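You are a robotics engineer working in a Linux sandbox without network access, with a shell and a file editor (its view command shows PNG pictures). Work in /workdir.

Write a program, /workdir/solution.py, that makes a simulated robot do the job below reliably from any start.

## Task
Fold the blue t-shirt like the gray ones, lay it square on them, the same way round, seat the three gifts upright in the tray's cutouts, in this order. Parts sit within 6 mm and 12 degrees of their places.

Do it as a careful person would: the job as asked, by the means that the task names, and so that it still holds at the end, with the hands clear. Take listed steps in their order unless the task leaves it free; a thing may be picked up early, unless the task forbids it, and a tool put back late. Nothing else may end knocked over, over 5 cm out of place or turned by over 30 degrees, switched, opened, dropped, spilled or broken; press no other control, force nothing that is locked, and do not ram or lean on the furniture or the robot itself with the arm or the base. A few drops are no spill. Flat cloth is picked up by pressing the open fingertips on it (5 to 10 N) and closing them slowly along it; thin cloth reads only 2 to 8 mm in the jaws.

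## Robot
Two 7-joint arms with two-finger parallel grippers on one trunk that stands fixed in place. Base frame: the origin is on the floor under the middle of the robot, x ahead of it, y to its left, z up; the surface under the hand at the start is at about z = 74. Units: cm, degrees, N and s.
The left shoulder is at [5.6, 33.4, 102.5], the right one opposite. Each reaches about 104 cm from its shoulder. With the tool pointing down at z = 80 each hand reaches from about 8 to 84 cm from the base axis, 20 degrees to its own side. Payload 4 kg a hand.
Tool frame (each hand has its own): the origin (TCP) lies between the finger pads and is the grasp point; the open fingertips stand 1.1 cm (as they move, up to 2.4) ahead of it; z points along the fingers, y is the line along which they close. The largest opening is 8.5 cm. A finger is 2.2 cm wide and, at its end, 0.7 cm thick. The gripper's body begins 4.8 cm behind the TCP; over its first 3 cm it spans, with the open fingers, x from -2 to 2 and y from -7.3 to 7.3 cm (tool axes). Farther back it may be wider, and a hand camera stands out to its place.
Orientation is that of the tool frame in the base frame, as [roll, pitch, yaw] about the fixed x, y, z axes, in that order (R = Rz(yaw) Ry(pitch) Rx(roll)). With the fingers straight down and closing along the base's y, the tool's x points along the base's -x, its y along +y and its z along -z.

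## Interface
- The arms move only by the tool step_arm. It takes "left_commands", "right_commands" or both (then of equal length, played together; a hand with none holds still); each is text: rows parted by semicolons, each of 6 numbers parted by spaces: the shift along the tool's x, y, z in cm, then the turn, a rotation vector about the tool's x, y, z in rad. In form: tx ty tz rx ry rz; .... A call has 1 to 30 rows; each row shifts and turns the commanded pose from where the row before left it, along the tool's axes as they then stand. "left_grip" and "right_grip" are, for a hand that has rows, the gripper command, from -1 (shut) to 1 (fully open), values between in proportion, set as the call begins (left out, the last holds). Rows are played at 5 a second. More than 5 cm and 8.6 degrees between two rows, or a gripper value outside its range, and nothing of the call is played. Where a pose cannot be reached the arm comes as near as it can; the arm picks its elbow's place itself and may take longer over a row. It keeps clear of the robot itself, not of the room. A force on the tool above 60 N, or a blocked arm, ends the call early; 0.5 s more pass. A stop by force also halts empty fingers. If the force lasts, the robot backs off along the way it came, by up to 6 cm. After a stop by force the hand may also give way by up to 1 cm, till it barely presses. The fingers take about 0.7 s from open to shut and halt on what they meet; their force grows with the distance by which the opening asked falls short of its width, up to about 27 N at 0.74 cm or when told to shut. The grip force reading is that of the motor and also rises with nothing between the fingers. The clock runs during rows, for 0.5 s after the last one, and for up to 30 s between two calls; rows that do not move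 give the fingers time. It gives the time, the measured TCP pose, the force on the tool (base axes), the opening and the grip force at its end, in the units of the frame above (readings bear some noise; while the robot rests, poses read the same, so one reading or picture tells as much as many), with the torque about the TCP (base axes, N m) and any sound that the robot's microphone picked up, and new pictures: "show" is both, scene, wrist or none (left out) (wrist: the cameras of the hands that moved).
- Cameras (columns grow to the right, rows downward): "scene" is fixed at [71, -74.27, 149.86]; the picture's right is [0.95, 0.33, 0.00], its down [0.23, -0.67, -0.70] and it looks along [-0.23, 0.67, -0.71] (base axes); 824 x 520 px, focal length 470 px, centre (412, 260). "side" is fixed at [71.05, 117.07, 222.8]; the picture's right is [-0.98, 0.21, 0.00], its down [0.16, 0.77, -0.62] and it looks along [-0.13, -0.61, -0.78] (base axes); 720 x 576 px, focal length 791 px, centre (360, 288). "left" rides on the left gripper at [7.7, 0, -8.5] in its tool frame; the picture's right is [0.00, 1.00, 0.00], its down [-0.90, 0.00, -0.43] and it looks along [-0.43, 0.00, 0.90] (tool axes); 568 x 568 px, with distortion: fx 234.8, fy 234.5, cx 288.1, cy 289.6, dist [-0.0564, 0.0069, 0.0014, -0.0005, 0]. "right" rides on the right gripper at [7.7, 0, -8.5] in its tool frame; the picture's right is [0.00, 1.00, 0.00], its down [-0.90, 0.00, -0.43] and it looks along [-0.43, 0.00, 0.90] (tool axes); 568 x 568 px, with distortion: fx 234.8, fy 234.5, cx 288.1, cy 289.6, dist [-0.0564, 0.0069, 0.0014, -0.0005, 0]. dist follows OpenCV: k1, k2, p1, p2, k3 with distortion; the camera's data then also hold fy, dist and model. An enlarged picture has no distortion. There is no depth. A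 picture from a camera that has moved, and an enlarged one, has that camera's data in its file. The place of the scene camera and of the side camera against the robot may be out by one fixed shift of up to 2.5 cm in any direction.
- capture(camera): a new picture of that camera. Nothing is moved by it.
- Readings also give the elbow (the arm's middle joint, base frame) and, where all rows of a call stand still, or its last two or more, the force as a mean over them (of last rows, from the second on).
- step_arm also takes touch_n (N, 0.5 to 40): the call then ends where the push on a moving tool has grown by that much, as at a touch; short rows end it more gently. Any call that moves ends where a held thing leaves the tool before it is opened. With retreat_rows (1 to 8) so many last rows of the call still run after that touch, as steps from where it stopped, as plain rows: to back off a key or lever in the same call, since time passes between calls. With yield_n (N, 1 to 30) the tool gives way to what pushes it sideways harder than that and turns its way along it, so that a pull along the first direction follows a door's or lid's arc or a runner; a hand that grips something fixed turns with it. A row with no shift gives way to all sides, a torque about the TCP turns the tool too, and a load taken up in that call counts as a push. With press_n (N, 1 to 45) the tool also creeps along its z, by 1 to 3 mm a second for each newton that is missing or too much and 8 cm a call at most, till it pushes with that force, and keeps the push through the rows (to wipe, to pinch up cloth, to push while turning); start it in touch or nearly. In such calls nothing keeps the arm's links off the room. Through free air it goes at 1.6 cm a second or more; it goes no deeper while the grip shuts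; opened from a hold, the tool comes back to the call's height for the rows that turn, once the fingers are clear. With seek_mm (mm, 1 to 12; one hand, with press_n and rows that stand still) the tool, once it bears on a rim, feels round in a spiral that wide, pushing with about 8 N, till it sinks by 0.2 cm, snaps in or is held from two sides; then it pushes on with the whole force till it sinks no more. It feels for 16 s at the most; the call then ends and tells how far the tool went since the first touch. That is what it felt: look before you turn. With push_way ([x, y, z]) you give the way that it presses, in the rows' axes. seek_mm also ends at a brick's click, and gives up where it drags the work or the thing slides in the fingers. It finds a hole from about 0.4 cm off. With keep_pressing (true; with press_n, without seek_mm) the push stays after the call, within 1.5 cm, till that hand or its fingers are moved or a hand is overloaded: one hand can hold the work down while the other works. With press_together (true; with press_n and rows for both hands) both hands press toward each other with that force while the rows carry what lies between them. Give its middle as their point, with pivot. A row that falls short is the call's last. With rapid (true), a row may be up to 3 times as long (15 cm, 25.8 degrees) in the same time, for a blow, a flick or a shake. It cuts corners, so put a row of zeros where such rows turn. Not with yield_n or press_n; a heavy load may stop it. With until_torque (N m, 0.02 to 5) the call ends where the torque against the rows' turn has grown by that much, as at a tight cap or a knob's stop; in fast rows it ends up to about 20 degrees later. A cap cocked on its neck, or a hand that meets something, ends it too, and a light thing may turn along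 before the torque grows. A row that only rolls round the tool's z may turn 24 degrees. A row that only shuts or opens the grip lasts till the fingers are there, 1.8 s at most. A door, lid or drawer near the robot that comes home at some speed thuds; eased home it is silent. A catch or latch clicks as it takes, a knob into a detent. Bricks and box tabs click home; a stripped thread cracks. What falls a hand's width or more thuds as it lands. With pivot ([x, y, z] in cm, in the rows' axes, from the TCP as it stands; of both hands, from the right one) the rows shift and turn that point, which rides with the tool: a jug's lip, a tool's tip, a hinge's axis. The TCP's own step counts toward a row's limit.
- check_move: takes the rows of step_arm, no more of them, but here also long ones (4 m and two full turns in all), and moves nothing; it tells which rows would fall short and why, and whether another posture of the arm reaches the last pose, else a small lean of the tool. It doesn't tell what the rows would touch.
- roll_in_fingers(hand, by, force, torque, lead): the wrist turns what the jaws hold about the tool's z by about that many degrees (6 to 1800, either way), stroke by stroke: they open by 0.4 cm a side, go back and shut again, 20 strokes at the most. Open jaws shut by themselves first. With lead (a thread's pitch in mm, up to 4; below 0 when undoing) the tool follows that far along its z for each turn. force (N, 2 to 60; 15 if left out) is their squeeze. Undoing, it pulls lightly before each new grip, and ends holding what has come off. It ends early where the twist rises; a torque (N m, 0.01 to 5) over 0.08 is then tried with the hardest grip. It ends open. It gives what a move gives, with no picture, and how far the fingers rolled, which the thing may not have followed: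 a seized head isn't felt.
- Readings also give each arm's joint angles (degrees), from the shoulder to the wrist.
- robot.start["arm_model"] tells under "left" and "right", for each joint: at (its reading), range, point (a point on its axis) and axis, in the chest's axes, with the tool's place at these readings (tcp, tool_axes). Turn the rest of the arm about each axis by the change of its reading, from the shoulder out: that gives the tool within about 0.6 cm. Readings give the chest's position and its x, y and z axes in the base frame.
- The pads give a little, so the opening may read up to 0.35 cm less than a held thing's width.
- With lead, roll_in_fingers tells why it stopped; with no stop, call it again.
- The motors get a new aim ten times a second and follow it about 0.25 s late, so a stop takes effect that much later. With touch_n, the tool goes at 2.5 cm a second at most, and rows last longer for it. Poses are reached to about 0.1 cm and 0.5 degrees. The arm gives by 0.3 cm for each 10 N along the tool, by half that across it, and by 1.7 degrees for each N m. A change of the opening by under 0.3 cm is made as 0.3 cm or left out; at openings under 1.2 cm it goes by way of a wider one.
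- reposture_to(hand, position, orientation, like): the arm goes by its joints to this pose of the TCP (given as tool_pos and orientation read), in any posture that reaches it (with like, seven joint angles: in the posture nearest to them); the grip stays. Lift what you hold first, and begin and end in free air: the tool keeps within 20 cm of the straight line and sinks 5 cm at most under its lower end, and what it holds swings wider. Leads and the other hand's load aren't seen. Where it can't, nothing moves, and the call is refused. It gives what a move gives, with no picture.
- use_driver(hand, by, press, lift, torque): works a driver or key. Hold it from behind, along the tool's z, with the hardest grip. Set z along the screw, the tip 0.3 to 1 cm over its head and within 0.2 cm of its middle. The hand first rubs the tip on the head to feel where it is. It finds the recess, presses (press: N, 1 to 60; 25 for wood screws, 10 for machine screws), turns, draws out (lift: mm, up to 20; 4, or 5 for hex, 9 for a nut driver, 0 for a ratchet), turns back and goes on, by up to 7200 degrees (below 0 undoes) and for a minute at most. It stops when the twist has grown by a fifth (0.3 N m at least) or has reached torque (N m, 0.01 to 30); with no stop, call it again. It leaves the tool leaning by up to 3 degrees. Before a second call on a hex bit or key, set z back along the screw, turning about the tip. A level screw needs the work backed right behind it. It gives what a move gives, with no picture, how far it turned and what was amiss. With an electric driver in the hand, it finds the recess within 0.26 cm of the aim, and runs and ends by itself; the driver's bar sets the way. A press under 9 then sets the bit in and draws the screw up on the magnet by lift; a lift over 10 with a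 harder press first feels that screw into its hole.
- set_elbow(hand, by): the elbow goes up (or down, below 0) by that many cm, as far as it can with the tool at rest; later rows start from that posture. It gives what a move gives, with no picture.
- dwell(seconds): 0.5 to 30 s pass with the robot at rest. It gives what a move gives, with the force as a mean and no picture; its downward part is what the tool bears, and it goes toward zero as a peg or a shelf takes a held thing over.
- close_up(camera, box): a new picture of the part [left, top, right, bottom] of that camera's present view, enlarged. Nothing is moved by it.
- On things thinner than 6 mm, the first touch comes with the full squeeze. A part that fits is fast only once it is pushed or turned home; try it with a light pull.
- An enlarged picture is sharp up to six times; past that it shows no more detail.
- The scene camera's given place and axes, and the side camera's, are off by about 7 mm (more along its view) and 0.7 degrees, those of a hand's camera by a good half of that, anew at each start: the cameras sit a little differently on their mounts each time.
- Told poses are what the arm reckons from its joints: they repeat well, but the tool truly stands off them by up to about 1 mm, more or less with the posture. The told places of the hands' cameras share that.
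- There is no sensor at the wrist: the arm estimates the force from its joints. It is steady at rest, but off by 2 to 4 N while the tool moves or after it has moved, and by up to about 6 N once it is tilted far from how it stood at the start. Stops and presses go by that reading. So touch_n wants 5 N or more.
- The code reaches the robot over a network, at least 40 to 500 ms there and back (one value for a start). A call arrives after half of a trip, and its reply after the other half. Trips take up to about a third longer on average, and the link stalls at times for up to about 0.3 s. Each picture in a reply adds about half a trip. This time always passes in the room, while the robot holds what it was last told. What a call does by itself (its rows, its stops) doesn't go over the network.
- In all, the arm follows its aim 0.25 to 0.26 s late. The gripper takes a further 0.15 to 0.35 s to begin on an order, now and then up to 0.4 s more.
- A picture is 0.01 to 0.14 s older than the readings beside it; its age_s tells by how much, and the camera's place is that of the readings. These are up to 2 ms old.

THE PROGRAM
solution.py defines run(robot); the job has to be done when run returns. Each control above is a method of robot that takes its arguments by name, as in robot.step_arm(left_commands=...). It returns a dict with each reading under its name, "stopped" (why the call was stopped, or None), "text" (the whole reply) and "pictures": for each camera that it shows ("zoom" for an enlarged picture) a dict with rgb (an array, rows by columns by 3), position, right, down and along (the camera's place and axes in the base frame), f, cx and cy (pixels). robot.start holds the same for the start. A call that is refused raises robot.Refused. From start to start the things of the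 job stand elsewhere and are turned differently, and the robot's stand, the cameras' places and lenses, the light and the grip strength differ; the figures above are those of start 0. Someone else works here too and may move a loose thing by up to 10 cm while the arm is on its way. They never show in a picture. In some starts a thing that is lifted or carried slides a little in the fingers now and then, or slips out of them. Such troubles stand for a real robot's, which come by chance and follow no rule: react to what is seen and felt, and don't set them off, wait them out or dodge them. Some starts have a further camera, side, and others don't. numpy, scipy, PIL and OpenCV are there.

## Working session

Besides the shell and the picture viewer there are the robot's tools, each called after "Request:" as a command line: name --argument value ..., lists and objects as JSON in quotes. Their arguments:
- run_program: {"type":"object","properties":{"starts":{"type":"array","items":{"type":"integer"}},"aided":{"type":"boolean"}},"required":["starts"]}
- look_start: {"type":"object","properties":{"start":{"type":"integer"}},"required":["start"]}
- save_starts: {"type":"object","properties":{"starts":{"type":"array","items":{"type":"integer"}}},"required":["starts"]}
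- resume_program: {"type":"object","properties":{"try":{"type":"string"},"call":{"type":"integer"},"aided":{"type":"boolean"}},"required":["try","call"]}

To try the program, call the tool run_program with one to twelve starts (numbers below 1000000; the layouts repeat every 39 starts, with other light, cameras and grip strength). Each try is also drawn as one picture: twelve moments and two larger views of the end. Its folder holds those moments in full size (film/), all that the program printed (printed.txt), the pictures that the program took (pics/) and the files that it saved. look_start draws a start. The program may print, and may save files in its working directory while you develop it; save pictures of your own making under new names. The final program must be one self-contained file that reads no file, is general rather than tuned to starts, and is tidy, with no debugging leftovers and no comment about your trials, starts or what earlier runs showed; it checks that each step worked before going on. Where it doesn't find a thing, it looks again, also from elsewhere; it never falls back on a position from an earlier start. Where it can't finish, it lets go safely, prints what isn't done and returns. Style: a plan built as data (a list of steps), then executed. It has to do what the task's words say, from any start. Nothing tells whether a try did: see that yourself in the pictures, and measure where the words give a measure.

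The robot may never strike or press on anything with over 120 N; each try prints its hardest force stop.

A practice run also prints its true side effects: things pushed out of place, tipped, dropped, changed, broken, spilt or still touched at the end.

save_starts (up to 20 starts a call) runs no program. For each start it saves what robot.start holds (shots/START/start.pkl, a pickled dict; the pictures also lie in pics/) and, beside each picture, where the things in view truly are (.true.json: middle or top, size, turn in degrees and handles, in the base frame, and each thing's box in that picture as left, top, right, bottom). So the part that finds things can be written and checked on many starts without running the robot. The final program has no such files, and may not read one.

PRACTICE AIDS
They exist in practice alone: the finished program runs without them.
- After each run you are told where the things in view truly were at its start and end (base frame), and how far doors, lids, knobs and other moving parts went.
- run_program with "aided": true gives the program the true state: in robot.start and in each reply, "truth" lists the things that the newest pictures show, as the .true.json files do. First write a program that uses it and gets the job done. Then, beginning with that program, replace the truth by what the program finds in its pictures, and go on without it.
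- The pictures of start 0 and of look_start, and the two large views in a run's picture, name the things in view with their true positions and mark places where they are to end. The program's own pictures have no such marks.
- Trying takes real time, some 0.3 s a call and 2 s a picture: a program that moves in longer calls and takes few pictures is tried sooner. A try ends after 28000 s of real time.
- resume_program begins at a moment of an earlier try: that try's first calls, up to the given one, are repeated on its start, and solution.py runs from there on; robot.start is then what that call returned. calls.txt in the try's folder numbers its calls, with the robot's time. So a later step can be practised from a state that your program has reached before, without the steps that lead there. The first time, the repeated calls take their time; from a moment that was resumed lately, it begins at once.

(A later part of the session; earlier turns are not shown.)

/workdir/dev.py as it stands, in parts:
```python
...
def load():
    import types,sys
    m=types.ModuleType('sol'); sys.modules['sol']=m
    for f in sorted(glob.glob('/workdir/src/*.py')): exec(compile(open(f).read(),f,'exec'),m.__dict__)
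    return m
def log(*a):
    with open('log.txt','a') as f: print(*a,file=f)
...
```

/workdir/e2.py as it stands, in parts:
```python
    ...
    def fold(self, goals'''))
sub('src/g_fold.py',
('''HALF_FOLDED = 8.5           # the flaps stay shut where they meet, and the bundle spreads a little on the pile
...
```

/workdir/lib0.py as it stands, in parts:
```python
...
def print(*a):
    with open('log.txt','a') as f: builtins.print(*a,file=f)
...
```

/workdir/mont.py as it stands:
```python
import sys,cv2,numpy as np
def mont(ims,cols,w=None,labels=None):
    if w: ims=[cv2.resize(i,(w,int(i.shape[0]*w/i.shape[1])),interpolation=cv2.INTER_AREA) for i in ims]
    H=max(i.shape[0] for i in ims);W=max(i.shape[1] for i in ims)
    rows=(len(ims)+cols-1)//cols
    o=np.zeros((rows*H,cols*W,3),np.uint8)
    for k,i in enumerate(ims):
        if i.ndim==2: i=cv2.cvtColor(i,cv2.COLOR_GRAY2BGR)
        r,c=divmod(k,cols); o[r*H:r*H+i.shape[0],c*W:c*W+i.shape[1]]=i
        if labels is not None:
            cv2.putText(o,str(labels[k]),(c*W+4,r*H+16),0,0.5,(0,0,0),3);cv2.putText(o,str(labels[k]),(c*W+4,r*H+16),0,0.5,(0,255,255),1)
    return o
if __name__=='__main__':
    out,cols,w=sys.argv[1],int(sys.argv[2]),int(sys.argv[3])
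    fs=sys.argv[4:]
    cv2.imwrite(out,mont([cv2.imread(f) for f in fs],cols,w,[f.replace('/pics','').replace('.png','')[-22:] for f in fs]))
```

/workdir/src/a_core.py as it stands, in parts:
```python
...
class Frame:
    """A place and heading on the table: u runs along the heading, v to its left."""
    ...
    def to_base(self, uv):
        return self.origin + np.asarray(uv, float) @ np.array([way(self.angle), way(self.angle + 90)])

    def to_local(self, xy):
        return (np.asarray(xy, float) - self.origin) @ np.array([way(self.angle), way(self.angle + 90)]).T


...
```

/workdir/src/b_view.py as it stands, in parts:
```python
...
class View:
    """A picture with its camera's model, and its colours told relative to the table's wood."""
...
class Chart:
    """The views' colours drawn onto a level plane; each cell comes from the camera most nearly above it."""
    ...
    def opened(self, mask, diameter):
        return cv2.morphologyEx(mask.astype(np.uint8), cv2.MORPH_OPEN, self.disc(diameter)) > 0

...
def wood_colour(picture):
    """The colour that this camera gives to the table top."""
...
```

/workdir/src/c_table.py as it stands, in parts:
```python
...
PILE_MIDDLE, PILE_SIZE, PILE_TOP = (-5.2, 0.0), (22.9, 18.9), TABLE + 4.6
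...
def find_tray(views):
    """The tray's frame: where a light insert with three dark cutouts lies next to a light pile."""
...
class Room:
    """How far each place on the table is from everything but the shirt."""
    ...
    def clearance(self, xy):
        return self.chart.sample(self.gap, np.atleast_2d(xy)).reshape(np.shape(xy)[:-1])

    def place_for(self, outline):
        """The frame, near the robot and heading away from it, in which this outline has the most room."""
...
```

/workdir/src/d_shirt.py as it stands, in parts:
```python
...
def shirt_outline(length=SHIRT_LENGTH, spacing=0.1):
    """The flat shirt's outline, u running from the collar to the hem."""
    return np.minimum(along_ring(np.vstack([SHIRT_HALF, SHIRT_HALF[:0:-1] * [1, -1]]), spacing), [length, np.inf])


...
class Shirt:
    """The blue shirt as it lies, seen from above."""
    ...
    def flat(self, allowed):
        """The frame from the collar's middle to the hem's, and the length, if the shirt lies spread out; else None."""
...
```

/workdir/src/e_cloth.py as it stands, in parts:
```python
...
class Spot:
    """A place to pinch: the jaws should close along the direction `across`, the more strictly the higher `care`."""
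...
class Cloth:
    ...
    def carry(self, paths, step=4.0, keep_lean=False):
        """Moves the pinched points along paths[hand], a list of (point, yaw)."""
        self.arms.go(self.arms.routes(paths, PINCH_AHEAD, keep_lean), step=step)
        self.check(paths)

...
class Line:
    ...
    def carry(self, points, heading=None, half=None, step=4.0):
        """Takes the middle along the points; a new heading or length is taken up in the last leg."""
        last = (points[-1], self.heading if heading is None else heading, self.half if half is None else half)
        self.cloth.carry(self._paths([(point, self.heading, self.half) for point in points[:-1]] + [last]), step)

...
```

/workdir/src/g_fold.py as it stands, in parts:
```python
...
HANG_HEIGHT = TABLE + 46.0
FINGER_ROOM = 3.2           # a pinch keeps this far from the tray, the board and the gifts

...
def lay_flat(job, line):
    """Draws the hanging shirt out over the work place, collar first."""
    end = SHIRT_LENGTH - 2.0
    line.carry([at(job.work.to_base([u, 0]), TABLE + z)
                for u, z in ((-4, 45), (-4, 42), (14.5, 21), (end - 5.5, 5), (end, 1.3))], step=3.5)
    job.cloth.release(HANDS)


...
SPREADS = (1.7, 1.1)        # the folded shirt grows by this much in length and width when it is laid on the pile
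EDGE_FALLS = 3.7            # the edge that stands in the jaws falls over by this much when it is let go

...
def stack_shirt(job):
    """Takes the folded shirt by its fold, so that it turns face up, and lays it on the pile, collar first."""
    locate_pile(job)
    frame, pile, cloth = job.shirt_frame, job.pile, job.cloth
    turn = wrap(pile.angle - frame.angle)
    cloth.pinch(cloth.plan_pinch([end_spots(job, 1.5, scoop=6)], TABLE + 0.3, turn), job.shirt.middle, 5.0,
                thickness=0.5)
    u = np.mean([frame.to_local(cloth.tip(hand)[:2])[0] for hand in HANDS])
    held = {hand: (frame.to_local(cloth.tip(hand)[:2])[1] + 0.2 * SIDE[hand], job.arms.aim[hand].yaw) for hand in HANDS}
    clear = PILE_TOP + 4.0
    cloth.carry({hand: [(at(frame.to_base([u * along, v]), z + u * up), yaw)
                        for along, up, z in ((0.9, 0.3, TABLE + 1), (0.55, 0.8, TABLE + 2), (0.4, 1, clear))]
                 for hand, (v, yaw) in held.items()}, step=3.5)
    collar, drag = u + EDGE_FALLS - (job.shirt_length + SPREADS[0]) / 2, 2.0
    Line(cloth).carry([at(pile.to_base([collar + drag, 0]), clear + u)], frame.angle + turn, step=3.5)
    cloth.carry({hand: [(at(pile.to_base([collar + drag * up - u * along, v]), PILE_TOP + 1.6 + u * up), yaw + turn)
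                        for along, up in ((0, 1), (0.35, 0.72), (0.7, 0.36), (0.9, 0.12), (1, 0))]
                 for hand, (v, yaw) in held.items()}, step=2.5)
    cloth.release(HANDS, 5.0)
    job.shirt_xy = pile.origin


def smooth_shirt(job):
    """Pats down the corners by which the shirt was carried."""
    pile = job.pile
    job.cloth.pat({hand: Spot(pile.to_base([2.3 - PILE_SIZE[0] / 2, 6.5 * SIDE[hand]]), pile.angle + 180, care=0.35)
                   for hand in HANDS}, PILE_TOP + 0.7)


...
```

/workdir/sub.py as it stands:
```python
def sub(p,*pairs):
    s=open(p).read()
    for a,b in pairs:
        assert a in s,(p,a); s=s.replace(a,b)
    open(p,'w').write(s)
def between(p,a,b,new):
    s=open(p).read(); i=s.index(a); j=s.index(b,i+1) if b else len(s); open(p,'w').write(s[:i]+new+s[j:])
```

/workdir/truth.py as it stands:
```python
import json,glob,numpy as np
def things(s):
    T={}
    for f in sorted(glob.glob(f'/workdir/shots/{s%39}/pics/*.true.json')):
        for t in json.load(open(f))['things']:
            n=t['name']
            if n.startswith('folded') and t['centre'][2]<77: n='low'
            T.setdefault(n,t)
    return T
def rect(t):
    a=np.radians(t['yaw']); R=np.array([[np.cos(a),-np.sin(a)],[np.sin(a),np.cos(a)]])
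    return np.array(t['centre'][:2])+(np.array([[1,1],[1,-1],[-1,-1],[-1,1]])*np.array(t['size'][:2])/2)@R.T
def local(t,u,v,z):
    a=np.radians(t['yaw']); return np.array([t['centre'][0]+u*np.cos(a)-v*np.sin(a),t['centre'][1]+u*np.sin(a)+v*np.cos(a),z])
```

```bash
cd /workdir; cat src/c_table.py; cat src/b_view.py
```

```text
# ---------------------------------------------------------------- seeing the table

SURVEYED = (14, -90), (98, 80)
NEUTRAL = 0.26              # gray, cream and blue things are bluer than this; wood and card are not
TRAY_SIZE = (35.0, 24.0)    # in the tray's frame, u points to the end with the cutouts
INSERT_MIDDLE, INSERT_SIZE, INSERT_TOP = (12.2, 0.0), (10.1, 23.2), TABLE + 1.55
PILE_MIDDLE, PILE_SIZE, PILE_TOP = (-5.2, 0.0), (22.9, 18.9), TABLE + 4.6
CUTOUT_MIDDLES = {"tin": (12.3, 7.35), "purse": (12.3, -0.38), "brush": (12.3, -7.42)}


def in_box(uv, middle, size):
    return (np.abs(uv - middle) <= np.divide(size, 2)).all(-1)


def greenness(chart):
    """About 0 for wood, card and gray, and 0.4 for the tin."""
    return np.where(chart.blue < SHIRT_BLUE, chart.green + 0.25 * chart.blue, 0.0)


def purse_red(chart):
    return chart.green < -0.33


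def find_tray(views):
    """The tray's frame: where a light insert with three dark cutouts lies next to a light pile."""
    chart = Chart(views, INSERT_TOP, *SURVEYED, 2)
    light = (chart.blue > NEUTRAL) & (chart.bright > -1.3) & (greenness(chart) < 0.21) & ~purse_red(chart)
    light = np.where(light, 1.0, -1.0) * chart.seen
    cells = chart.around(24.0)
    best = (0.0, None)
    for angle in range(-180, 180, 3):
        uv = Frame(np.zeros(2), angle).to_local(cells)
        holes = np.any([in_box(uv, middle, (4.4, 2.8)) for middle in CUTOUT_MIDDLES.values()], 0)
        rims = in_box(uv, INSERT_MIDDLE, INSERT_SIZE) & ~np.any(
            [in_box(uv, middle, (7.4, 5.4)) for middle in CUTOUT_MIDDLES.values()], 0)
        around = in_box(uv, (12.0, 0.0), (16.0, 29.0)) & ~in_box(uv, (0, 0), TRAY_SIZE)
        parts = (in_box(uv, PILE_MIDDLE, (14.0, 12.0)), 1), (rims, 1), (holes, -1), (around, -1)
        pattern = sum(sign * part / part.sum() for part, sign in parts) / len(parts)
        score = cv2.filter2D(light.astype(np.float32), -1, pattern.astype(np.float32), borderType=cv2.BORDER_CONSTANT)
        cell = np.unravel_index(score.argmax(), score.shape)
        best = max(best, (score[cell], Frame(chart.xy[cell], angle)), key=lambda entry: entry[0])
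    if best[0] < 0.7:
        raise NotInView("the tray is not in view")
    return best[1]


def find_pile(view, tray):
    """The frame of the gray pile, heading to its collar."""
    chart = Chart([view], PILE_TOP - 0.5, tray.origin - 25, tray.origin + 25, 4)
    uv = tray.to_local(chart.xy)
    gray = in_box(uv, PILE_MIDDLE, np.add(PILE_SIZE, (1.5, 4))) & (chart.blue > NEUTRAL + 0.14) & (chart.blue < SHIRT_BLUE)
    patches = chart.patches(chart.opened(chart.closed(gray, 1.0), 3.0), 250)
    if not patches:
        raise NotInView("the gray pile is not in view")
    uv = tray.to_local(chart.outline(patches[0]))
    back, (right, left) = np.percentile(uv[:, 0], 8), np.percentile(uv[:, 1], [10, 90])
    return Frame(tray.to_base([back + PILE_SIZE[0] / 2 - 0.6, (left + right) / 2]), tray.angle)


class Room:
    """How far each place on the table is from everything but the shirt."""

    def __init__(self, views, tray):
        self.chart = chart = Chart(views, TABLE + 1, *SURVEYED, 2)
        self.known = in_box(tray.to_local(chart.xy), (0, 0), TRAY_SIZE)
        self.taken = ~chart.seen
        self._mark(chart, 5.0)
        rows = ~chart.opened(self.taken, 2.0)[:, np.abs(chart.xy[0, :, 1] - 8) < 22]
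        self.near_edge = chart.xy[(rows.mean(1) > 0.6).argmax(), 0, 0]
        self._measure()

    def _mark(self, chart, fringe):
        wood = (chart.blue < 0.58) & (np.abs(chart.green) < 0.28) & (chart.bright > -1.0)
        shirt = cv2.dilate(chart.opened(chart.blue > SHIRT_BLUE, 2).astype(np.uint8), chart.disc(fringe)) > 0
        self.taken = np.where(chart.seen & ~shirt, ~wood, self.taken)

    def _measure(self):
        chart = self.chart
        free = ~(chart.opened(self.taken, 2.0) | self.known) | (chart.xy[..., 0] < self.near_edge + 1.5)
        self.gap = (ndimage.distance_transform_edt(free) - ndimage.distance_transform_edt(~free)) / chart.scale

    def update(self, view):
        self._mark(Chart([view], TABLE + 1, *SURVEYED, 2), 2.5)
        self._measure()

    def add(self, outline):
        """Marks a thing that its colour does not tell from the table."""
        self.known |= self.chart.filled(outline)
        self._measure()

    def clearance(self, xy):
        return self.chart.sample(self.gap, np.atleast_2d(xy)).reshape(np.shape(xy)[:-1])

    def place_for(self, outline):
        """The frame, near the robot and heading away from it, in which this outline has the most room."""
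        def merit(frame):
            room = np.minimum(self.clearance(frame.to_base(outline)), 4.0)
            return (room.min() + 3 * room.mean() - 0.03 * abs(frame.origin[1]) - 0.1 * frame.origin[0]
                    - 0.05 * abs(frame.angle))
        nearest = max(self.near_edge + 1.0, 28.0)
        return max((Frame(np.array([x, y]), angle) for x in (nearest, nearest + 2) for y in np.arange(-10.0, 26.0)
                    for angle in (-10, -5, 0, 5, 10)), key=merit)
# ---------------------------------------------------------------- pictures

class View:
    """A picture with its camera's model, and its colours told relative to the table's wood."""

    def __init__(self, picture, wood, shift=np.zeros(3)):
        self.rgb = picture["rgb"]
        self.focal = np.array([picture["f"], picture.get("fy", picture["f"])])
        self.centre = np.array([picture["cx"], picture["cy"]])
        self.lens = np.zeros(5) if picture.get("dist") is None else np.asarray(picture["dist"], float)
        self.axes = np.array([picture["right"], picture["down"], picture["along"]], float).T
        self.position = np.asarray(picture["position"], float) + self.axes @ shift
        light = cv2.GaussianBlur(self.rgb.astype(np.float32), (0, 0), 0.8) + 1
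        red, green, blue = np.moveaxis(np.log(light / np.float32(wood)), -1, 0)
        self.blue, self.green, self.bright = blue - red, green - (red + blue) / 2, green

    def _bend(self, x, y):
        k1, k2, p1, p2, k3 = self.lens
        r2 = x * x + y * y
        gain = 1 + r2 * (k1 + r2 * (k2 + r2 * k3))
        return np.stack([x * gain + 2 * p1 * x * y + p2 * (r2 + 2 * x * x),
                         y * gain + 2 * p2 * x * y + p1 * (r2 + 2 * y * y)], -1)

    def project(self, points):
        seen = (np.asarray(points, float) - self.position) @ self.axes
        depth = np.maximum(seen[..., 2], 1e-3)
        x, y = np.clip(seen[..., 0] / depth, -2, 2), np.clip(seen[..., 1] / depth, -2, 2)
        return self.centre + self.focal * self._bend(x, y)

    def rays(self, pixels):
        bent = (np.asarray(pixels, float) - self.centre) / self.focal
        straight = bent.copy()
        for _ in range(10):
            straight += bent - self._bend(straight[..., 0], straight[..., 1])
        return np.concatenate([straight, np.ones_like(straight[..., :1])], -1) @ self.axes.T

    def on_plane(self, pixels, z):
        rays = self.rays(pixels)
        return self.position[:2] + rays[..., :2] * ((z - self.position[2]) / rays[..., 2:])

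    def clear(self, pixels):
        """Which pixels lie in the picture and above the fingers."""
        inside = (pixels >= 0).all(-1) & (pixels <= np.array(self.rgb.shape[1::-1]) - 1).all(-1)
        return inside & ((pixels[..., 1] - self.centre[1]) / self.focal[1] < FINGER_SLOPE)


class Chart:
    """The views' colours drawn onto a level plane; each cell comes from the camera most nearly above it."""

    def __init__(self, views, z, low, high, cells_per_cm):
        self.low, self.scale = np.asarray(low, float), cells_per_cm
        shape = np.round((np.asarray(high) - self.low) * cells_per_cm).astype(int)
        self.xy = self.low + np.stack(np.indices(shape), -1) / cells_per_cm
        points = np.concatenate([self.xy, np.full((*shape, 1), z)], -1)
        layers, nearest = np.zeros((3, *shape), np.float32), np.full(shape, np.inf)
        for view in views:
            pixels = view.project(points)
            off = np.linalg.norm(self.xy - view.position[:2], axis=-1)
            better = view.clear(pixels) & (off < nearest)
            nearest[better] = off[better]
            for layer, source in zip(layers, (view.blue, view.green, view.bright)):
                layer[better] = cv2.remap(source, pixels.astype(np.float32), None, cv2.INTER_LINEAR)[better]
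        self.blue, self.green, self.bright = layers
        self.seen = np.isfinite(nearest)

    def around(self, reach):
        """The offsets of the cells in a square pattern that reaches that far from its middle."""
        count = int(reach * self.scale)
        return (np.stack(np.indices((2 * count + 1,) * 2), -1) - count) / self.scale

    def disc(self, diameter):
        size = int(diameter * self.scale) | 1
        return cv2.getStructuringElement(cv2.MORPH_ELLIPSE, (size, size))

    def opened(self, mask, diameter):
        return cv2.morphologyEx(mask.astype(np.uint8), cv2.MORPH_OPEN, self.disc(diameter)) > 0

    def closed(self, mask, diameter):
        return cv2.morphologyEx(mask.astype(np.uint8), cv2.MORPH_CLOSE, self.disc(diameter)) > 0

    def area(self, mask):
        return mask.sum() / self.scale ** 2

    def patches(self, mask, least):
        """The mask's connected patches of at least that area, largest first."""
        count, labels, stats, _ = cv2.connectedComponentsWithStats((mask & self.seen).astype(np.uint8), connectivity=4)
        order = sorted(range(1, count), key=lambda k: -stats[k, cv2.CC_STAT_AREA])
        return [labels == k for k in order if stats[k, cv2.CC_STAT_AREA] >= least * self.scale ** 2]

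    def sample(self, layer, xy):
        cells = (np.asarray(xy, float) - self.low) * self.scale
        return ndimage.map_coordinates(layer.astype(np.float32), np.moveaxis(cells, -1, 0), order=1, mode="nearest")

    def filled(self, polygon):
        mask = np.zeros(self.seen.shape, np.uint8)
        cv2.fillPoly(mask, [np.round((polygon - self.low) * self.scale)[:, ::-1].astype(np.int32)], 1)
        return mask > 0

    def outline(self, mask, spacing=0.25):
        """The patch's outer edge, anticlockwise, in even steps."""
        contours, _ = cv2.findContours(mask.astype(np.uint8), cv2.RETR_EXTERNAL, cv2.CHAIN_APPROX_NONE)
        ring = self.low + max(contours, key=len)[:, 0, ::-1] / self.scale
        ring = ndimage.gaussian_filter1d(ring, 1.2, axis=0, mode="wrap")
        if cv2.contourArea(ring.astype(np.float32), oriented=True) < 0:
            ring = ring[::-1]
        return along_ring(ring, spacing)


def along_ring(ring, spacing):
    ring = np.vstack([ring, ring[:1]])
    run = np.concatenate([[0], np.cumsum(np.linalg.norm(np.diff(ring, axis=0), axis=1))])
    marks = np.arange(0, run[-1], spacing)
    return np.stack([np.interp(marks, run, ring[:, k]) for k in range(ring.shape[1])], -1)


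def rectangle(length, width):
    return np.array([[1, 1], [-1, 1], [-1, -1], [1, -1]]) * np.array([length, width]) / 2


def tight_box(points):
    """The smallest rectangle round the points: its frame (heading along the longer side), length and width."""
    middle, (a, b), angle = cv2.minAreaRect(np.asarray(points, np.float32))
    return Frame(np.array(middle), angle if a >= b else angle + 90), max(a, b), min(a, b)


def wood_colour(picture):
    """The colour that this camera gives to the table top."""
    view = View(picture, np.ones(3))
    x, y = np.meshgrid(np.arange(34.0, 70.0), np.arange(-25.0, 25.0) + view.position[1])
    points = np.stack([x, y, np.full(x.shape, TABLE)], -1).reshape(-1, 3)
    pixels = view.project(points)
    pixels = np.round(pixels[view.clear(pixels)]).astype(int)
    colours = view.rgb[pixels[:, 1], pixels[:, 0]] + 1.0
    warmth = colours[:, 0] - colours[:, 2]
    return np.median(colours[warmth > np.percentile(warmth, 50)], axis=0)


class Eyes:
    """Takes pictures with the hand cameras."""

    def __init__(self, arms):
        self.arms = arms
        self.wood = {}
        self.shift = {hand: np.zeros(3) for hand in HANDS}      # each camera's error, in its own axes

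    def view(self, hand, picture=None):
        picture = picture or self.arms.picture(hand)
        if hand not in self.wood:
            self.wood[hand] = wood_colour(picture)
        return View(picture, self.wood[hand], self.shift[hand])

    def zoom(self, hand, points):
        """An enlarged picture of the part of the hand's view that holds these points."""
        told, tool = self.arms.robot.start["pictures"][hand], self.arms.pose(hand)
        seen = ((np.asarray(points, float) - tool.p) @ tool.R - CAMERA_PLACE) @ CAMERA_AXES
        pixels = np.array([told["cx"], told["cy"]]) + told["f"] * seen[:, :2] / np.maximum(seen[:, 2:], 1.0)
        size = np.array(told["rgb"].shape[1::-1])
        low, high = np.clip(pixels.min(0), 0, size - 100), np.clip(pixels.max(0), 100, size)
        return self.view(hand, self.arms.close_up(hand, [*low, *np.maximum(high, low + 60)]))

    def zoom_on(self, hand, xy, radius):
        return self.zoom(hand, [at(np.add(xy, corner), TABLE + 1) for corner in rectangle(2 * radius, 2 * radius)])
```

```bash
cd /workdir; cat sides.py | head -40; cat off.py
```

```text
"""side folds: pinch, release and the resulting fold line in the flat shirt's collar-true frame"""
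import re,sys
from off import *
from scipy.spatial.transform import Rotation as Rot
def tip(m): return np.array(m[2].split(','),float)+2.4*Rot.from_euler('xyz',np.array(m[3].split(','),float),degrees=True).as_matrix()[:,2]
def collar(shirt,f):
    c=[f.to_local(k.xy) for k in shirt.corners]; c=[p for p in c if p[0]<3 and abs(p[1])<9]
    return ' '.join(f'{p[1]:.1f}' for p in sorted(c,key=lambda p:p[1]))
for r in sorted(glob.glob(sys.argv[1])):
    txt=open(r+'/log.txt').read(); W={}; SH={}
    for h in HANDS:
        W[h]=wood_colour(geo.load(r+'/pics/'+re.search(r"capture .*'"+h+r"'.* pic (\S+)",txt)[1]))
        SH[h]=np.array(re.findall("'"+h+r"': array\(\[(.*?)\]\)",txt)[-1].split(','),float)
    def look(m): return Shirt([View(geo.load(r+'/pics/'+m[2]),W[m[1]],SH[m[1]])],74.6)
    pics=list(re.finditer(r"close_up .*'camera': '(left|right)'.* pic (\S+)",txt))
    f=None
    for m in re.finditer(r"== fold the shirt.s (left|right)",txt):
        nxt=re.search(r'^(== )',txt[m.end():],re.M); end=m.end()+(nxt.start() if nxt else 10**9)
        after=[p for p in pics if m.end()<p.start()<end]; before=[p for p in pics if p.start()<m.start()][-1]
        if not after: continue
        side=SIDE[m[1]]; a,b=look(before),look(after[-1])
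        if m[1]=='right':
            fl=a.flat(9)
            if not fl: continue
            f,L=fl
        if f is None: continue
        rows=list(re.finditer(r'^    ([lr]) \[(.*?)\] \[(.*?)\] F\[.*?\] w(\S+)/(\S+)',txt[m.end():end],re.M)); held={}; moves=[]
        for x in rows:
            if float(x[4])<1.5 and float(x[4])>.05: held.setdefault(x[1],[]).append(tip(x))
            elif x[1] in held: p=held.pop(x[1]); moves.append((f.to_local(p[0][:2])*[1,side],f.to_local(p[-1][:2])*[1,side]))
        moves.sort(key=lambda t:t[0][0])
        u,v=(f.to_local(b.ring)*[1,side]).T; ua,va=(f.to_local(a.ring)*[1,side]).T
        print(r[-4:],m[1][0],before[1][0]+after[-1][1][0],len(after),' '.join(f'({p[0]:.0f},{p[1]:.1f})>{q[1]:.1f} mid {(p[1]+q[1])/2:.1f}' for p,q in moves),'| line',' '.join(f'{v[np.abs(u-k)<.5].max():.1f}' for k in (4,8,12,20,30,38)),'| far side moved',' '.join(f'{v[np.abs(u-k)<.5].min()-va[np.abs(ua-k)<.5].min():.1f}' for k in (22,38)),'| collar',collar(a,f),'>',collar(b,f))
import dev,geo,glob,numpy as np,cv2
from truth import things,local,rect
from mont import mont
S=dev.load(); globals().update({k:v for k,v in S.__dict__.items() if not k.startswith('__')})
np.set_printoptions(precision=2,suppress=True,linewidth=200)
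def pics(run,kind): return sorted(glob.glob(f'{run}/pics/*_{kind}.png'))
def gray(a,lo,hi): return cv2.cvtColor(np.clip((a-lo)/(hi-lo)*255,0,255).astype(np.uint8),cv2.COLOR_GRAY2RGB)
def feat(c): return np.dstack([np.clip((a-lo)/(hi-lo)*255,0,255) for a,lo,hi in((c.bright,-1.2,.5),(c.green,-.6,.6),(c.blue,-.5,1.6))]).astype(np.uint8)
```

```bash
cd /workdir; cat > laid.py <<'E'
"""where the flat shirt came to lie against the work frame"""
import re,sys
from off import *
from scipy.spatial.transform import Rotation as Rot
def tip(m): return np.array(m[2].split(','),float)+2.4*Rot.from_euler('xyz',np.array(m[3].split(','),float),degrees=True).as_matrix()[:,2]
for r in sorted(sum((glob.glob(a) for a in sys.argv[1:]),[])):
    txt=open(r+'/log.txt').read(); W={}; SH={}
    try:
      for h in HANDS:
        W[h]=wood_colour(geo.load(r+'/pics/'+re.search(r"capture .*'"+h+r"'.* pic (\S+)",txt)[1]))
        SH[h]=np.array(re.findall("'"+h+r"': array\(\[(.*?)\]\)",txt)[-1].split(','),float)
    except Exception: continue
    w=re.search(r'work Frame\(origin=array\(\[(.*?)\]\), angle=(\S+?)\)',txt); work=Frame(np.array(w[1].split(','),float),float(w[2]))
    pics=list(re.finditer(r"close_up .*'camera': '(left|right)'.* pic (\S+)",txt))
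    for m in re.finditer(r"== fold the shirt.s right",txt):
        p=[p for p in pics if p.start()<m.start()][-1]
        v=View(geo.load(r+'/pics/'+p[2]),W[p[1]],SH[p[1]]); a=Shirt([v],74.4); fl=a.flat(9)
        if not fl: continue
        f,L=fl
        st=txt.rfind('>> lay_flat',0,m.start())
        rows=[x for x in re.finditer(r'^    ([lr]) \[(.*?)\] \[(.*?)\] F\[.*?\] w(\S+)/(\S+)',txt[st:m.start()],re.M) if float(x[4])<1.5]
        tips={x[1]:work.to_local(tip(x)[:2]) for x in rows}; ws={x[1]:x[4] for x in rows}
        uv=work.to_local(a.ring); cl=uv[np.argmax(uv.sum(1))]; cr=uv[np.argmax(uv[:,0]-uv[:,1])]
        print(r[5:],'x0',work.origin[0],'collar',work.to_local(f.origin).round(1),'L %.1f'%L,'corners',cl.round(1),cr.round(1),'tips',*[tips[h].round(1) for h in 'lr' if h in tips],ws.get('l'),ws.get('r'))
E
python3 laid.py 'runs/015*' 'runs/017*' 'runs/018*' 2>&1 | cut -c1-170
```

```text
017_start3003 x0 28.5 collar [ 2.1 -1.6] L 42.4 corners [42.9 17.9] [ 45.  -12.5] tips [40.9 15.7] [ 40.9 -15.5] 0.39 0.39
017_start3004 x0 28.0 collar [2.9 2.2] L 40.3 corners [41.1 18.1] [ 43.5 -11.6] tips [41.1 16.2] [ 41.  -16.1] 0.3 0.34
017_start3008 x0 28.5 collar [ 0.8 -0. ] L 42.7 corners [42.9 15.7] [ 43.5 -14.3] tips [41. 14.] [ 40.9 -13.9] 0.27 0.39
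017_start3011 x0 28.5 collar [ 0.6 -2. ] L 42.6 corners [42.3 16.4] [ 43.8 -14.5] tips [40.9 15.2] [ 41.1 -14.9] 0.27 0.27
017_start3021 x0 28.5 collar [ 0.8 -0. ] L 43.6 corners [43.6 15.8] [ 43.8 -15. ] tips [40.8 15.3] [ 41.  -15.3] 0.24 0.19
017_start3029 x0 33.0 collar [ 1.8 -0.5] L 43.5 corners [43.4 18.2] [ 45.5 -13.1] tips [40.8 16.1] [ 41.1 -15.7] 0.41 0.32
018_start3042 x0 28.5 collar [ 1.6 -1.1] L 42.4 corners [44.4 12.5] [ 43.2 -18. ] tips [40.7 15.5] [ 40.9 -15.4] 0.31 0.29
018_start3050 x0 29.0 collar [ 1.5 -0.2] L 43.3 corners [44.7 14.7] [ 43.7 -16.8] tips [41.  15.7] [ 41.  -15.5] 0.42 0.34
018_start3069 x0 28.5 collar [ 0.5 -0.9] L 42.8 corners [43.4 14.6] [ 43.3 -15.8] tips [41.  14.5] [ 40.9 -14.8] 0.26 0.26
018_start3074 x0 30.5 collar [1.7 0. ] L 43.4 corners [45.8 13.5] [ 43.3 -17.8] tips [41.  15.8] [ 40.8 -15.7] 0.43 0.41
018_start3512 x0 28.5 collar [ 0.8 -1.7] L 43.8 corners [42.8 16. ] [ 44.2 -14.2] tips [40.9 14.9] [ 41.  -15.5] 0.24 0.32
018_start3512 x0 28.5 collar [ 0.6 -0.8] L 42.4 corners [43.7 13.6] [ 41.5 -14.7] tips [40.9 13.1] [ 40.9 -13.4] 0.35 0.27
018_start3525 x0 28.5 collar [ 1.7 -2.1] L 44.1 corners [43.  17.3] [ 45.1 -13.5] tips [41.  15.8] [ 41. -16.] 0.28 0.24
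018_start3525 x0 28.5 collar [1.3 2. ] L 44.0 corners [43.5 16.9] [ 45.3 -12.8] tips [41.1 14.7] [ 41.  -14.8] 0.36 0.32
```

```bash
cd /workdir; cat > edge.py <<'E'
import re,sys
from off import *
ims=[];lab=[]
for r in sorted(sum((glob.glob(a) for a in sys.argv[1:]),[])):
    txt=open(r+'/log.txt').read(); V=[]
    for h in HANDS:
        p=geo.load(r+'/pics/'+re.search(r"capture .*'"+h+r"'.* pic (\S+)",txt)[1]); V.append(View(p,wood_colour(p)))
    c=Chart(V,TABLE,(14,-20),(46,40),2)
    def prof(l): return np.array([np.median(row[s]) if s.sum()>20 else np.nan for row,s in zip(l,c.seen&(c.blue<SHIRT_BLUE))])
    b,g=prof(c.blue),prof(c.bright); x=c.xy[:,0,0]
    k=np.flatnonzero(np.isfinite(b))[0]
    w=re.search(r'work Frame\(origin=array\(\[(.*?),',txt)
    print(r[5:],'seen from',x[k],'x0',w and w[1],'blue',b[k:k+18:2].round(1),'bright',g[k:k+18:2].round(1))
E
python3 edge.py 'runs/01[2-8]*' 2>&1 | cut -c1-190 | sed 's/  */ /g'
```

```text
Traceback (most recent call last):
 File "/workdir/edge.py", line 7, in <module>
 p=geo.load(r+'/pics/'+re.search(r"capture .*'"+h+r"'.* pic (\S+)",txt)[1]); V.append(View(p,wood_colour(p)))
 ~~~~~~~~~~~^^^
 File "/workdir/src/b_view.py", line 135, in wood_colour
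 return np.median(colours[warmth > np.percentile(warmth, 50)], axis=0)
 ~~~~~~~~~~~~~^^^^^^^^^^^^
IndexError: index -1 is out of bounds for axis 0 with size 0
```

```bash
cd /workdir; python3 edge.py 'runs/01[3-8]*' 2>&1 | cut -c1-190 | sed 's/  */ /g' | tail -40; grep -m3 capture runs/012*/log.txt | head
```

```text
013_start101 seen from 26.5 x0 32. blue [0.5 0.5 0.5 0.5 0.5 0.2 0.3 0.1 0.1] bright [-1.4 -0.9 -0.9 -0.9 -0.9 -0.4 0.1 0.1 0.1]
013_start78 seen from 27.0 x0 28.5 blue [0.2 0.2 0.2 0.1 0.1 0.1 0.2 0.2 0.1] bright [-0. 0.2 0.1 0.1 0.1 0.1 0.1 0.1 0.1]
013_start80 seen from 27.0 x0 28.5 blue [0. 0.1 0.1 0.1 0.1 0.1 0.1 0.1 0.1] bright [0.1 0.1 0.1 0.1 0.1 0.1 0.1 0.1 0.1]
013_start81 seen from 26.5 x0 30.5 blue [0.2 0.1 0.2 0.2 0.2 0.2 0.2 0.3 0.2] bright [0.2 0.1 0.1 0.2 0.1 0.1 0.2 0.2 0.2]
013_start83 seen from 27.0 x0 28.5 blue [0.1 0.2 0.2 0.1 0.2 0.2 0.2 0.2 0.1] bright [0.1 0.1 0.1 0.1 0.2 0.1 0.1 0.1 0.1]
013_start86 seen from 27.0 x0 28.5 blue [0.1 0.1 0.2 0.2 0.1 0.2 0.2 0.2 0.2] bright [0.1 0.1 0.1 0.1 0.1 0.1 0.1 0.2 0.2]
014_start1015 seen from 26.5 x0 28.5 blue [ 0.5 0.2 0.1 0. -0.1 -0. 0. 0.1 0. ] bright [-0.8 -0.1 0.1 0. -0. -0. -0. 0. 0.1]
014_start1022 seen from 27.0 x0 28.5 blue [0.2 0.3 0.2 0.2 0.2 0.3 0.3 0.3 0.2] bright [0.1 0.2 0.1 0.2 0.2 0.2 0.2 0.2 0.2]
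014_start1024 seen from 27.0 x0 28.5 blue [0.1 0.1 0.1 0.1 0.1 0.1 0.2 0.2 0.1] bright [0.1 0.1 0.1 0.1 0.1 0.1 0.1 0.1 0.1]
014_start1029 seen from 27.0 x0 28.5 blue [0.5 0.6 0.6 0.6 0.5 0.4 0.3 0.3 0.1] bright [-0.7 -0.7 -0.8 -0.8 -0.8 -0.8 0.1 0.2 0.1]
014_start1037 seen from 26.5 x0 33.5 blue [0.5 0.6 0.6 0.6 0.6 0.5 0.2 0.2 0.1] bright [-1.4 -0.8 -0.9 -0.9 -0.9 -0.9 -0. 0.1 0.1]
014_start1038 seen from 27.0 x0 28.5 blue [0.2 0.1 0. 0. 0. 0.1 0.1 0.1 0.1] bright [0.1 0.1 0.1 0.1 0.1 0. 0.1 0.1 0.1]
015_start1032 seen from 26.5 x0 28.5 blue [0.5 0.2 0.3 0.2 0.1 0.1 0.1 0.2 0.2] bright [-0.5 -0.2 0.2 0.1 0.1 0.1 0.1 0.1 0.1]
015_start1033 seen from 26.5 x0 28. blue [0.1 0.1 0.1 0.1 0.1 0.1 0.1 0.2 0.1] bright [0.2 0.1 0.1 0. 0.1 0.1 0.1 0.1 0.1]
015_start1036 seen from 27.0 x0 28.5 blue [0.5 0.5 0.5 0.5 0.5 0.2 0.2 0.2 0.1] bright [-0.7 -0.7 -0.7 -0.7 -0.8 -0.5 0.1 0.1 0.1]
015_start1042 seen from 27.0 x0 28.5 blue [0.3 0.2 0.2 0.1 0.1 0.1 0.1 0.1 0.1] bright [-0.3 0.2 0.2 0.2 0.1 0.1 0.2 0.1 0.1]
015_start1054 seen from 27.0 x0 29. blue [0.3 0.2 0.2 0.1 0. 0.1 0.1 0.2 0.1] bright [-0.5 0. 0.1 0.1 0.1 0.1 0.1 0.1 0.1]
015_start1063 seen from 26.5 x0 28.5 blue [0.1 0.1 0.1 0.1 0.1 0.1 0.1 0.1 0.1] bright [0.2 0.1 0.1 0.1 0. 0.1 0.1 0.1 0.1]
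016_start2030 seen from 27.0 x0 28.5 blue [0.1 0.1 0.1 0.1 0.1 0.1 0.2 0.1 0.1] bright [0.1 0.1 0.1 0.1 0.1 0.1 0.1 0.1 0.1]
016_start2032 seen from 27.0 x0 28.5 blue [0.3 0.3 0.2 0.1 0.2 0.1 0.2 0.2 0.1] bright [-0.4 0.1 0.1 0.1 0.1 0.1 0.1 0.1 0.1]
016_start2034 seen from 26.5 x0 28.5 blue [0.3 0.2 0.2 0.1 0.1 0.1 0.1 0.1 0.2] bright [-0.6 -0.2 0.1 0.1 0.1 0.1 0.1 0.1 0.1]
016_start2037 seen from 27.0 x0 28.5 blue [0.1 0.1 0.2 0.1 0.1 0.2 0.2 0.2 0.1] bright [0.2 0.1 0.2 0.1 0.1 0.1 0.1 0.1 0.1]
016_start2040 seen from 27.0 x0 28.5 blue [0.4 0.3 0.3 0.2 0.2 0.1 0.2 0.2 0.2] bright [-0.3 0.1 0.2 0.2 0.1 0.1 0.1 0.1 0.1]
016_start2042 seen from 27.0 x0 28.5 blue [0. 0.1 0.1 0.1 0.1 0.1 0.1 0.2 0.1] bright [0.1 0.1 0.1 0.1 0.1 0.1 0.1 0.1 0.1]
017_start3003 seen from 26.5 x0 28.5 blue [ 0.5 0.2 0.1 0.1 -0. -0. 0. 0.1 0.1] bright [-0.4 -0.2 0.1 0.1 0. 0. 0. 0.1 0.1]
017_start3004 seen from 26.5 x0 28. blue [ 0.4 0.2 0.2 0.1 -0. -0. 0. 0.1 0.1] bright [-0.7 -0.4 0.1 0.1 0. 0. 0. 0.1 0.1]
017_start3008 seen from 27.0 x0 28.5 blue [0.1 0.1 0.1 0.1 0.1 0.1 0.1 0.1 0.1] bright [0.1 0.1 0.1 0.1 0.1 0.1 0.1 0.1 0.1]
017_start3011 seen from 27.0 x0 28.5 blue [0.1 0.1 0.2 0.1 0.1 0.2 0.2 0.2 0.2] bright [0.1 0.1 0.2 0.1 0.2 0.2 0.2 0.2 0.2]
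017_start3021 seen from 27.0 x0 28.5 blue [0.3 0.2 0.1 0. 0.1 0. 0.1 0.1 0.1] bright [-0.3 0.1 0.1 0.1 0.1 0.1 0.1 0.1 0. ]
017_start3029 seen from 26.5 x0 33. blue [0.5 0.5 0.5 0.5 0.5 0.4 0.2 0.1 0. ] bright [-0.6 -0.7 -0.7 -0.8 -0.8 -0.7 0.1 0.1 0.1]
018_start3042 seen from 27.0 x0 28.5 blue [ 0.3 0.2 0.1 -0. 0. 0. 0.1 0.1 0.1] bright [-0.6 0. 0.1 0. 0. 0. 0. 0.1 0.1]
018_start3050 seen from 27.0 x0 29. blue [0.1 0.1 0.1 0.1 0.1 0.1 0.1 0.2 0.1] bright [0.1 0.1 0.1 0.1 0.1 0.1 0.1 0.1 0.1]
018_start3069 seen from 26.5 x0 28.5 blue [0.1 0.1 0.1 0.1 0.1 0.1 0.1 0.2 0.2] bright [0.3 0.1 0.1 0.1 0.1 0.1 0.1 0.1 0.1]
018_start3074 seen from 27.0 x0 30.5 blue [0.1 0.1 0.1 0.1 0.1 0.1 0.1 0.1 0.1] bright [0.1 0.1 0.1 0.1 0. 0.1 0.1 0.1 0.1]
018_start3512 seen from 27.0 x0 28.5 blue [0. 0.1 0.1 0.1 0.1 0.1 0.1 0.1 0.1] bright [0.1 0.1 0.1 0.1 0.1 0.1 0.1 0.1 0.1]
018_start3525 seen from 26.5 x0 28.5 blue [0.5 0.5 0.5 0.5 0.5 0.4 0.2 0.2 0.1] bright [-0.4 -0.8 -0.9 -0.9 -0.9 -0.8 -0.4 0.1 0.1]
#1 capture 2s {'camera': 'side'} pic 059_side.png
#3 capture 2s {'camera': 'left'} pic 061_left.png
#4 capture 1s {'camera': 'right'} pic 062_right.png
```

```bash
cd /workdir; python3 - <<'E'
from sub import sub
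sub('src/c_table.py',
("""        rows = ~chart.opened(self.taken, 2.0)[:, np.abs(chart.xy[0, :, 1] - 8) < 22]
        self.near_edge = chart.xy[(rows.mean(1) > 0.6).argmax(), 0, 0]
""","""        top = chart.seen & (((chart.bright > -0.35) & ~self.taken) | (chart.blue > SHIRT_BLUE))
        self.near_edge = chart.xy[(top[:, np.abs(chart.xy[0, :, 1] - 8) < 22].mean(1) > 0.6).argmax(), 0, 0]
"""),
("nearest = max(self.near_edge + 1.0, 28.0)","nearest = max(self.near_edge, 28.0)"))
sub('src/g_fold.py',
("""    line.carry([at(job.work.to_base([u, 0]), TABLE + z)
                for u, z in ((-4, 45), (-4, 42), (14.5, 21), (end - 5.5, 5), (end, 1.3))], step=3.5)
""","""    line.carry([at(job.work.to_base([u, 0]), TABLE + z)
                for u, z in ((-4, 45), (-4, 42), (14.5, 21), (end - 5.5, 5), (end, 1.3))],
               half=min(line.half, SLACK_HEM / 2), step=3.5)
"""),
("""FINGER_ROOM = 3.2 ""","""SLACK_HEM = 28.8            # the hands let the hem go at this distance, so that it does not spring aside
FINGER_ROOM = 3.2 """),
("EDGE_FALLS = 3.7 ","EDGE_FALLS = 4.0 "),
("u + EDGE_FALLS - (job.shirt_length + SPREADS[0]) / 2, 2.0","u + EDGE_FALLS - PILE_SIZE[0] / 2, 2.0"),
('''    """Pats down the corners by which the shirt was carried."""
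    pile = job.pile
    job.cloth.pat({hand: Spot(pile.to_base([2.3 - PILE_SIZE[0] / 2, 6.5 * SIDE[hand]]), pile.angle + 180, care=0.35)
                   for hand in HANDS}, PILE_TOP + 0.7)
''','''    """Pats down the corners by which the shirt was carried, and the chest."""
    pile = job.pile
    for u, v, z in ((2.3 - PILE_SIZE[0] / 2, 6.5, 0.7), (1.0, 5.5, 1.0)):
        job.cloth.pat({hand: Spot(pile.to_base([u, v * SIDE[hand]]), pile.angle + 180, care=0.35) for hand in HANDS},
                      PILE_TOP + z)
'''))
E
cat > edge2.py <<'E'
import re,sys
from off import *
for r in sorted(sum((glob.glob(a) for a in sys.argv[1:]),[])):
    txt=open(r+'/log.txt').read(); V=[]
    for h in HANDS:
        p=geo.load(r+'/pics/'+re.search(r"capture .*'"+h+r"'.* pic (\S+)",txt)[1]); V.append(View(p,wood_colour(p)))
    t=find_tray(V); R=Room(V,t); w=R.place_for(shirt_outline(spacing=1.0))
    print(r[5:].replace('start',''),R.near_edge,w.origin,w.angle,round(R.clearance(w.to_base(shirt_outline(spacing=1.0))).min(),1),end=' | ')
E
python3 edge2.py 'runs/01[3-8]*'; cat dev.py | head -30
```

```text
013_101 32.5 [32.5 22. ] 0 3.4 | 013_78 27.5 [28.  9.] 5 1.3 | 013_80 27.5 [28.  5.] 0 4.9 | 013_81 27.5 [28. 12.] 5 2.4 | 013_83 27.5 [28. 15.] -5 -1.6 | 013_86 27.5 [28. 16.] 10 2.8 | 014_1015 28.0 [28.  1.] -5 4.4 | 014_1022 27.5 [28. 16.] 10 3.3 | 014_1024 27.5 [28. 12.] 0 3.2 | 014_1029 33.5 [33.5 24. ] 0 4.2 | 014_1037 33.0 [33. 22.] 0 3.4 | 014_1038 27.5 [28.  0.] 0 4.9 | 015_1032 28.0 [28. 23.] -5 2.0 | 015_1033 27.0 [30.  7.] 10 0.5 | 015_1036 33.0 [33. 19.] -5 2.1 | 015_1042 28.0 [28. 22.] 0 4.6 | 015_1054 28.0 [28.  0.] 0 4.0 | 015_1063 27.5 [28. 12.] 0 4.3 | 016_2030 27.5 [28.  5.] 0 5.0 | 016_2032 28.0 [28. 20.] 0 4.4 | 016_2034 28.0 [28.  8.] 0 4.4 | 016_2037 27.5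 [28. 11.] 5 1.0 | 016_2040 27.5 [28. 25.] 0 4.1 | 016_2042 27.5 [28. 11.] 10 1.6 | 017_3003 28.5 [28.5  9. ] 5 1.3 | 017_3004 28.5 [28.5  1. ] -5 4.2 | 017_3008 27.5 [28. 15.] 0 -1.6 | 017_3011 27.5 [28. 16.] 10 3.2 | 017_3021 28.0 [28. 23.] -5 1.5 | 017_3029 32.5 [32.5  8. ] 0 4.9 | 018_3042 28.5 [28.5  9. ] 5 1.0 | 018_3050 28.0 [28. 16.] 10 2.2 | 018_3069 27.5 [28. 16.] 0 1.9 | 018_3074 27.5 [28. 10.] 10 2.4 | 018_3512 27.5 [28.  5.] 0 5.0 | 018_3525 33.5 [33.5 25. ] -5 4.4 | """dev harness: wraps the robot to log calls; loads src/*.py into one namespace"""
import glob,time,os,json,pickle,traceback
import numpy as np
def source(): return '\n\n'.join(open(f).read() for f in sorted(glob.glob('/workdir/src/*.py')))
def load():
    import types,sys
    m=types.ModuleType('sol'); sys.modules['sol']=m
    for f in sorted(glob.glob('/workdir/src/*.py')): exec(compile(open(f).read(),f,'exec'),m.__dict__)
    return m
def log(*a):
    with open('log.txt','a') as f: print(*a,file=f)
class Spy:
    def __init__(s,r):
        s._r=r; s.start=r.start; s.Refused=r.Refused; s.n=0; s.t=r.start.get('time_s',0); s.truth={}; s.w0=time.time()
        s._truth(r.start)
    def _truth(s,r):
        for t in r.get('truth',[]) or []: s.truth[t['name'] if not(t['name'].startswith('folded') and t['centre'][2]<77) else 'low']=t
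    def __getattr__(s,name):
        f=getattr(s._r,name)
        def g(**k):
            t=time.time(); s.n+=1
            try: r=f(**k)
            except Exception as e:
                log(f'#{s.n} {name} REFUSED {e}'); raise
            s._truth(r)
            o=f'#{s.n} {name} {time.time()-t:.0f}s'
            if 'time_s' in r:
                o+=f" sim {r['time_s']-s.t:.1f} T={r['time_s']}"; s.t=r['time_s']
                for h in('left','right'):
                    if h+'_commands' in k or k.get('hand')==h:
```

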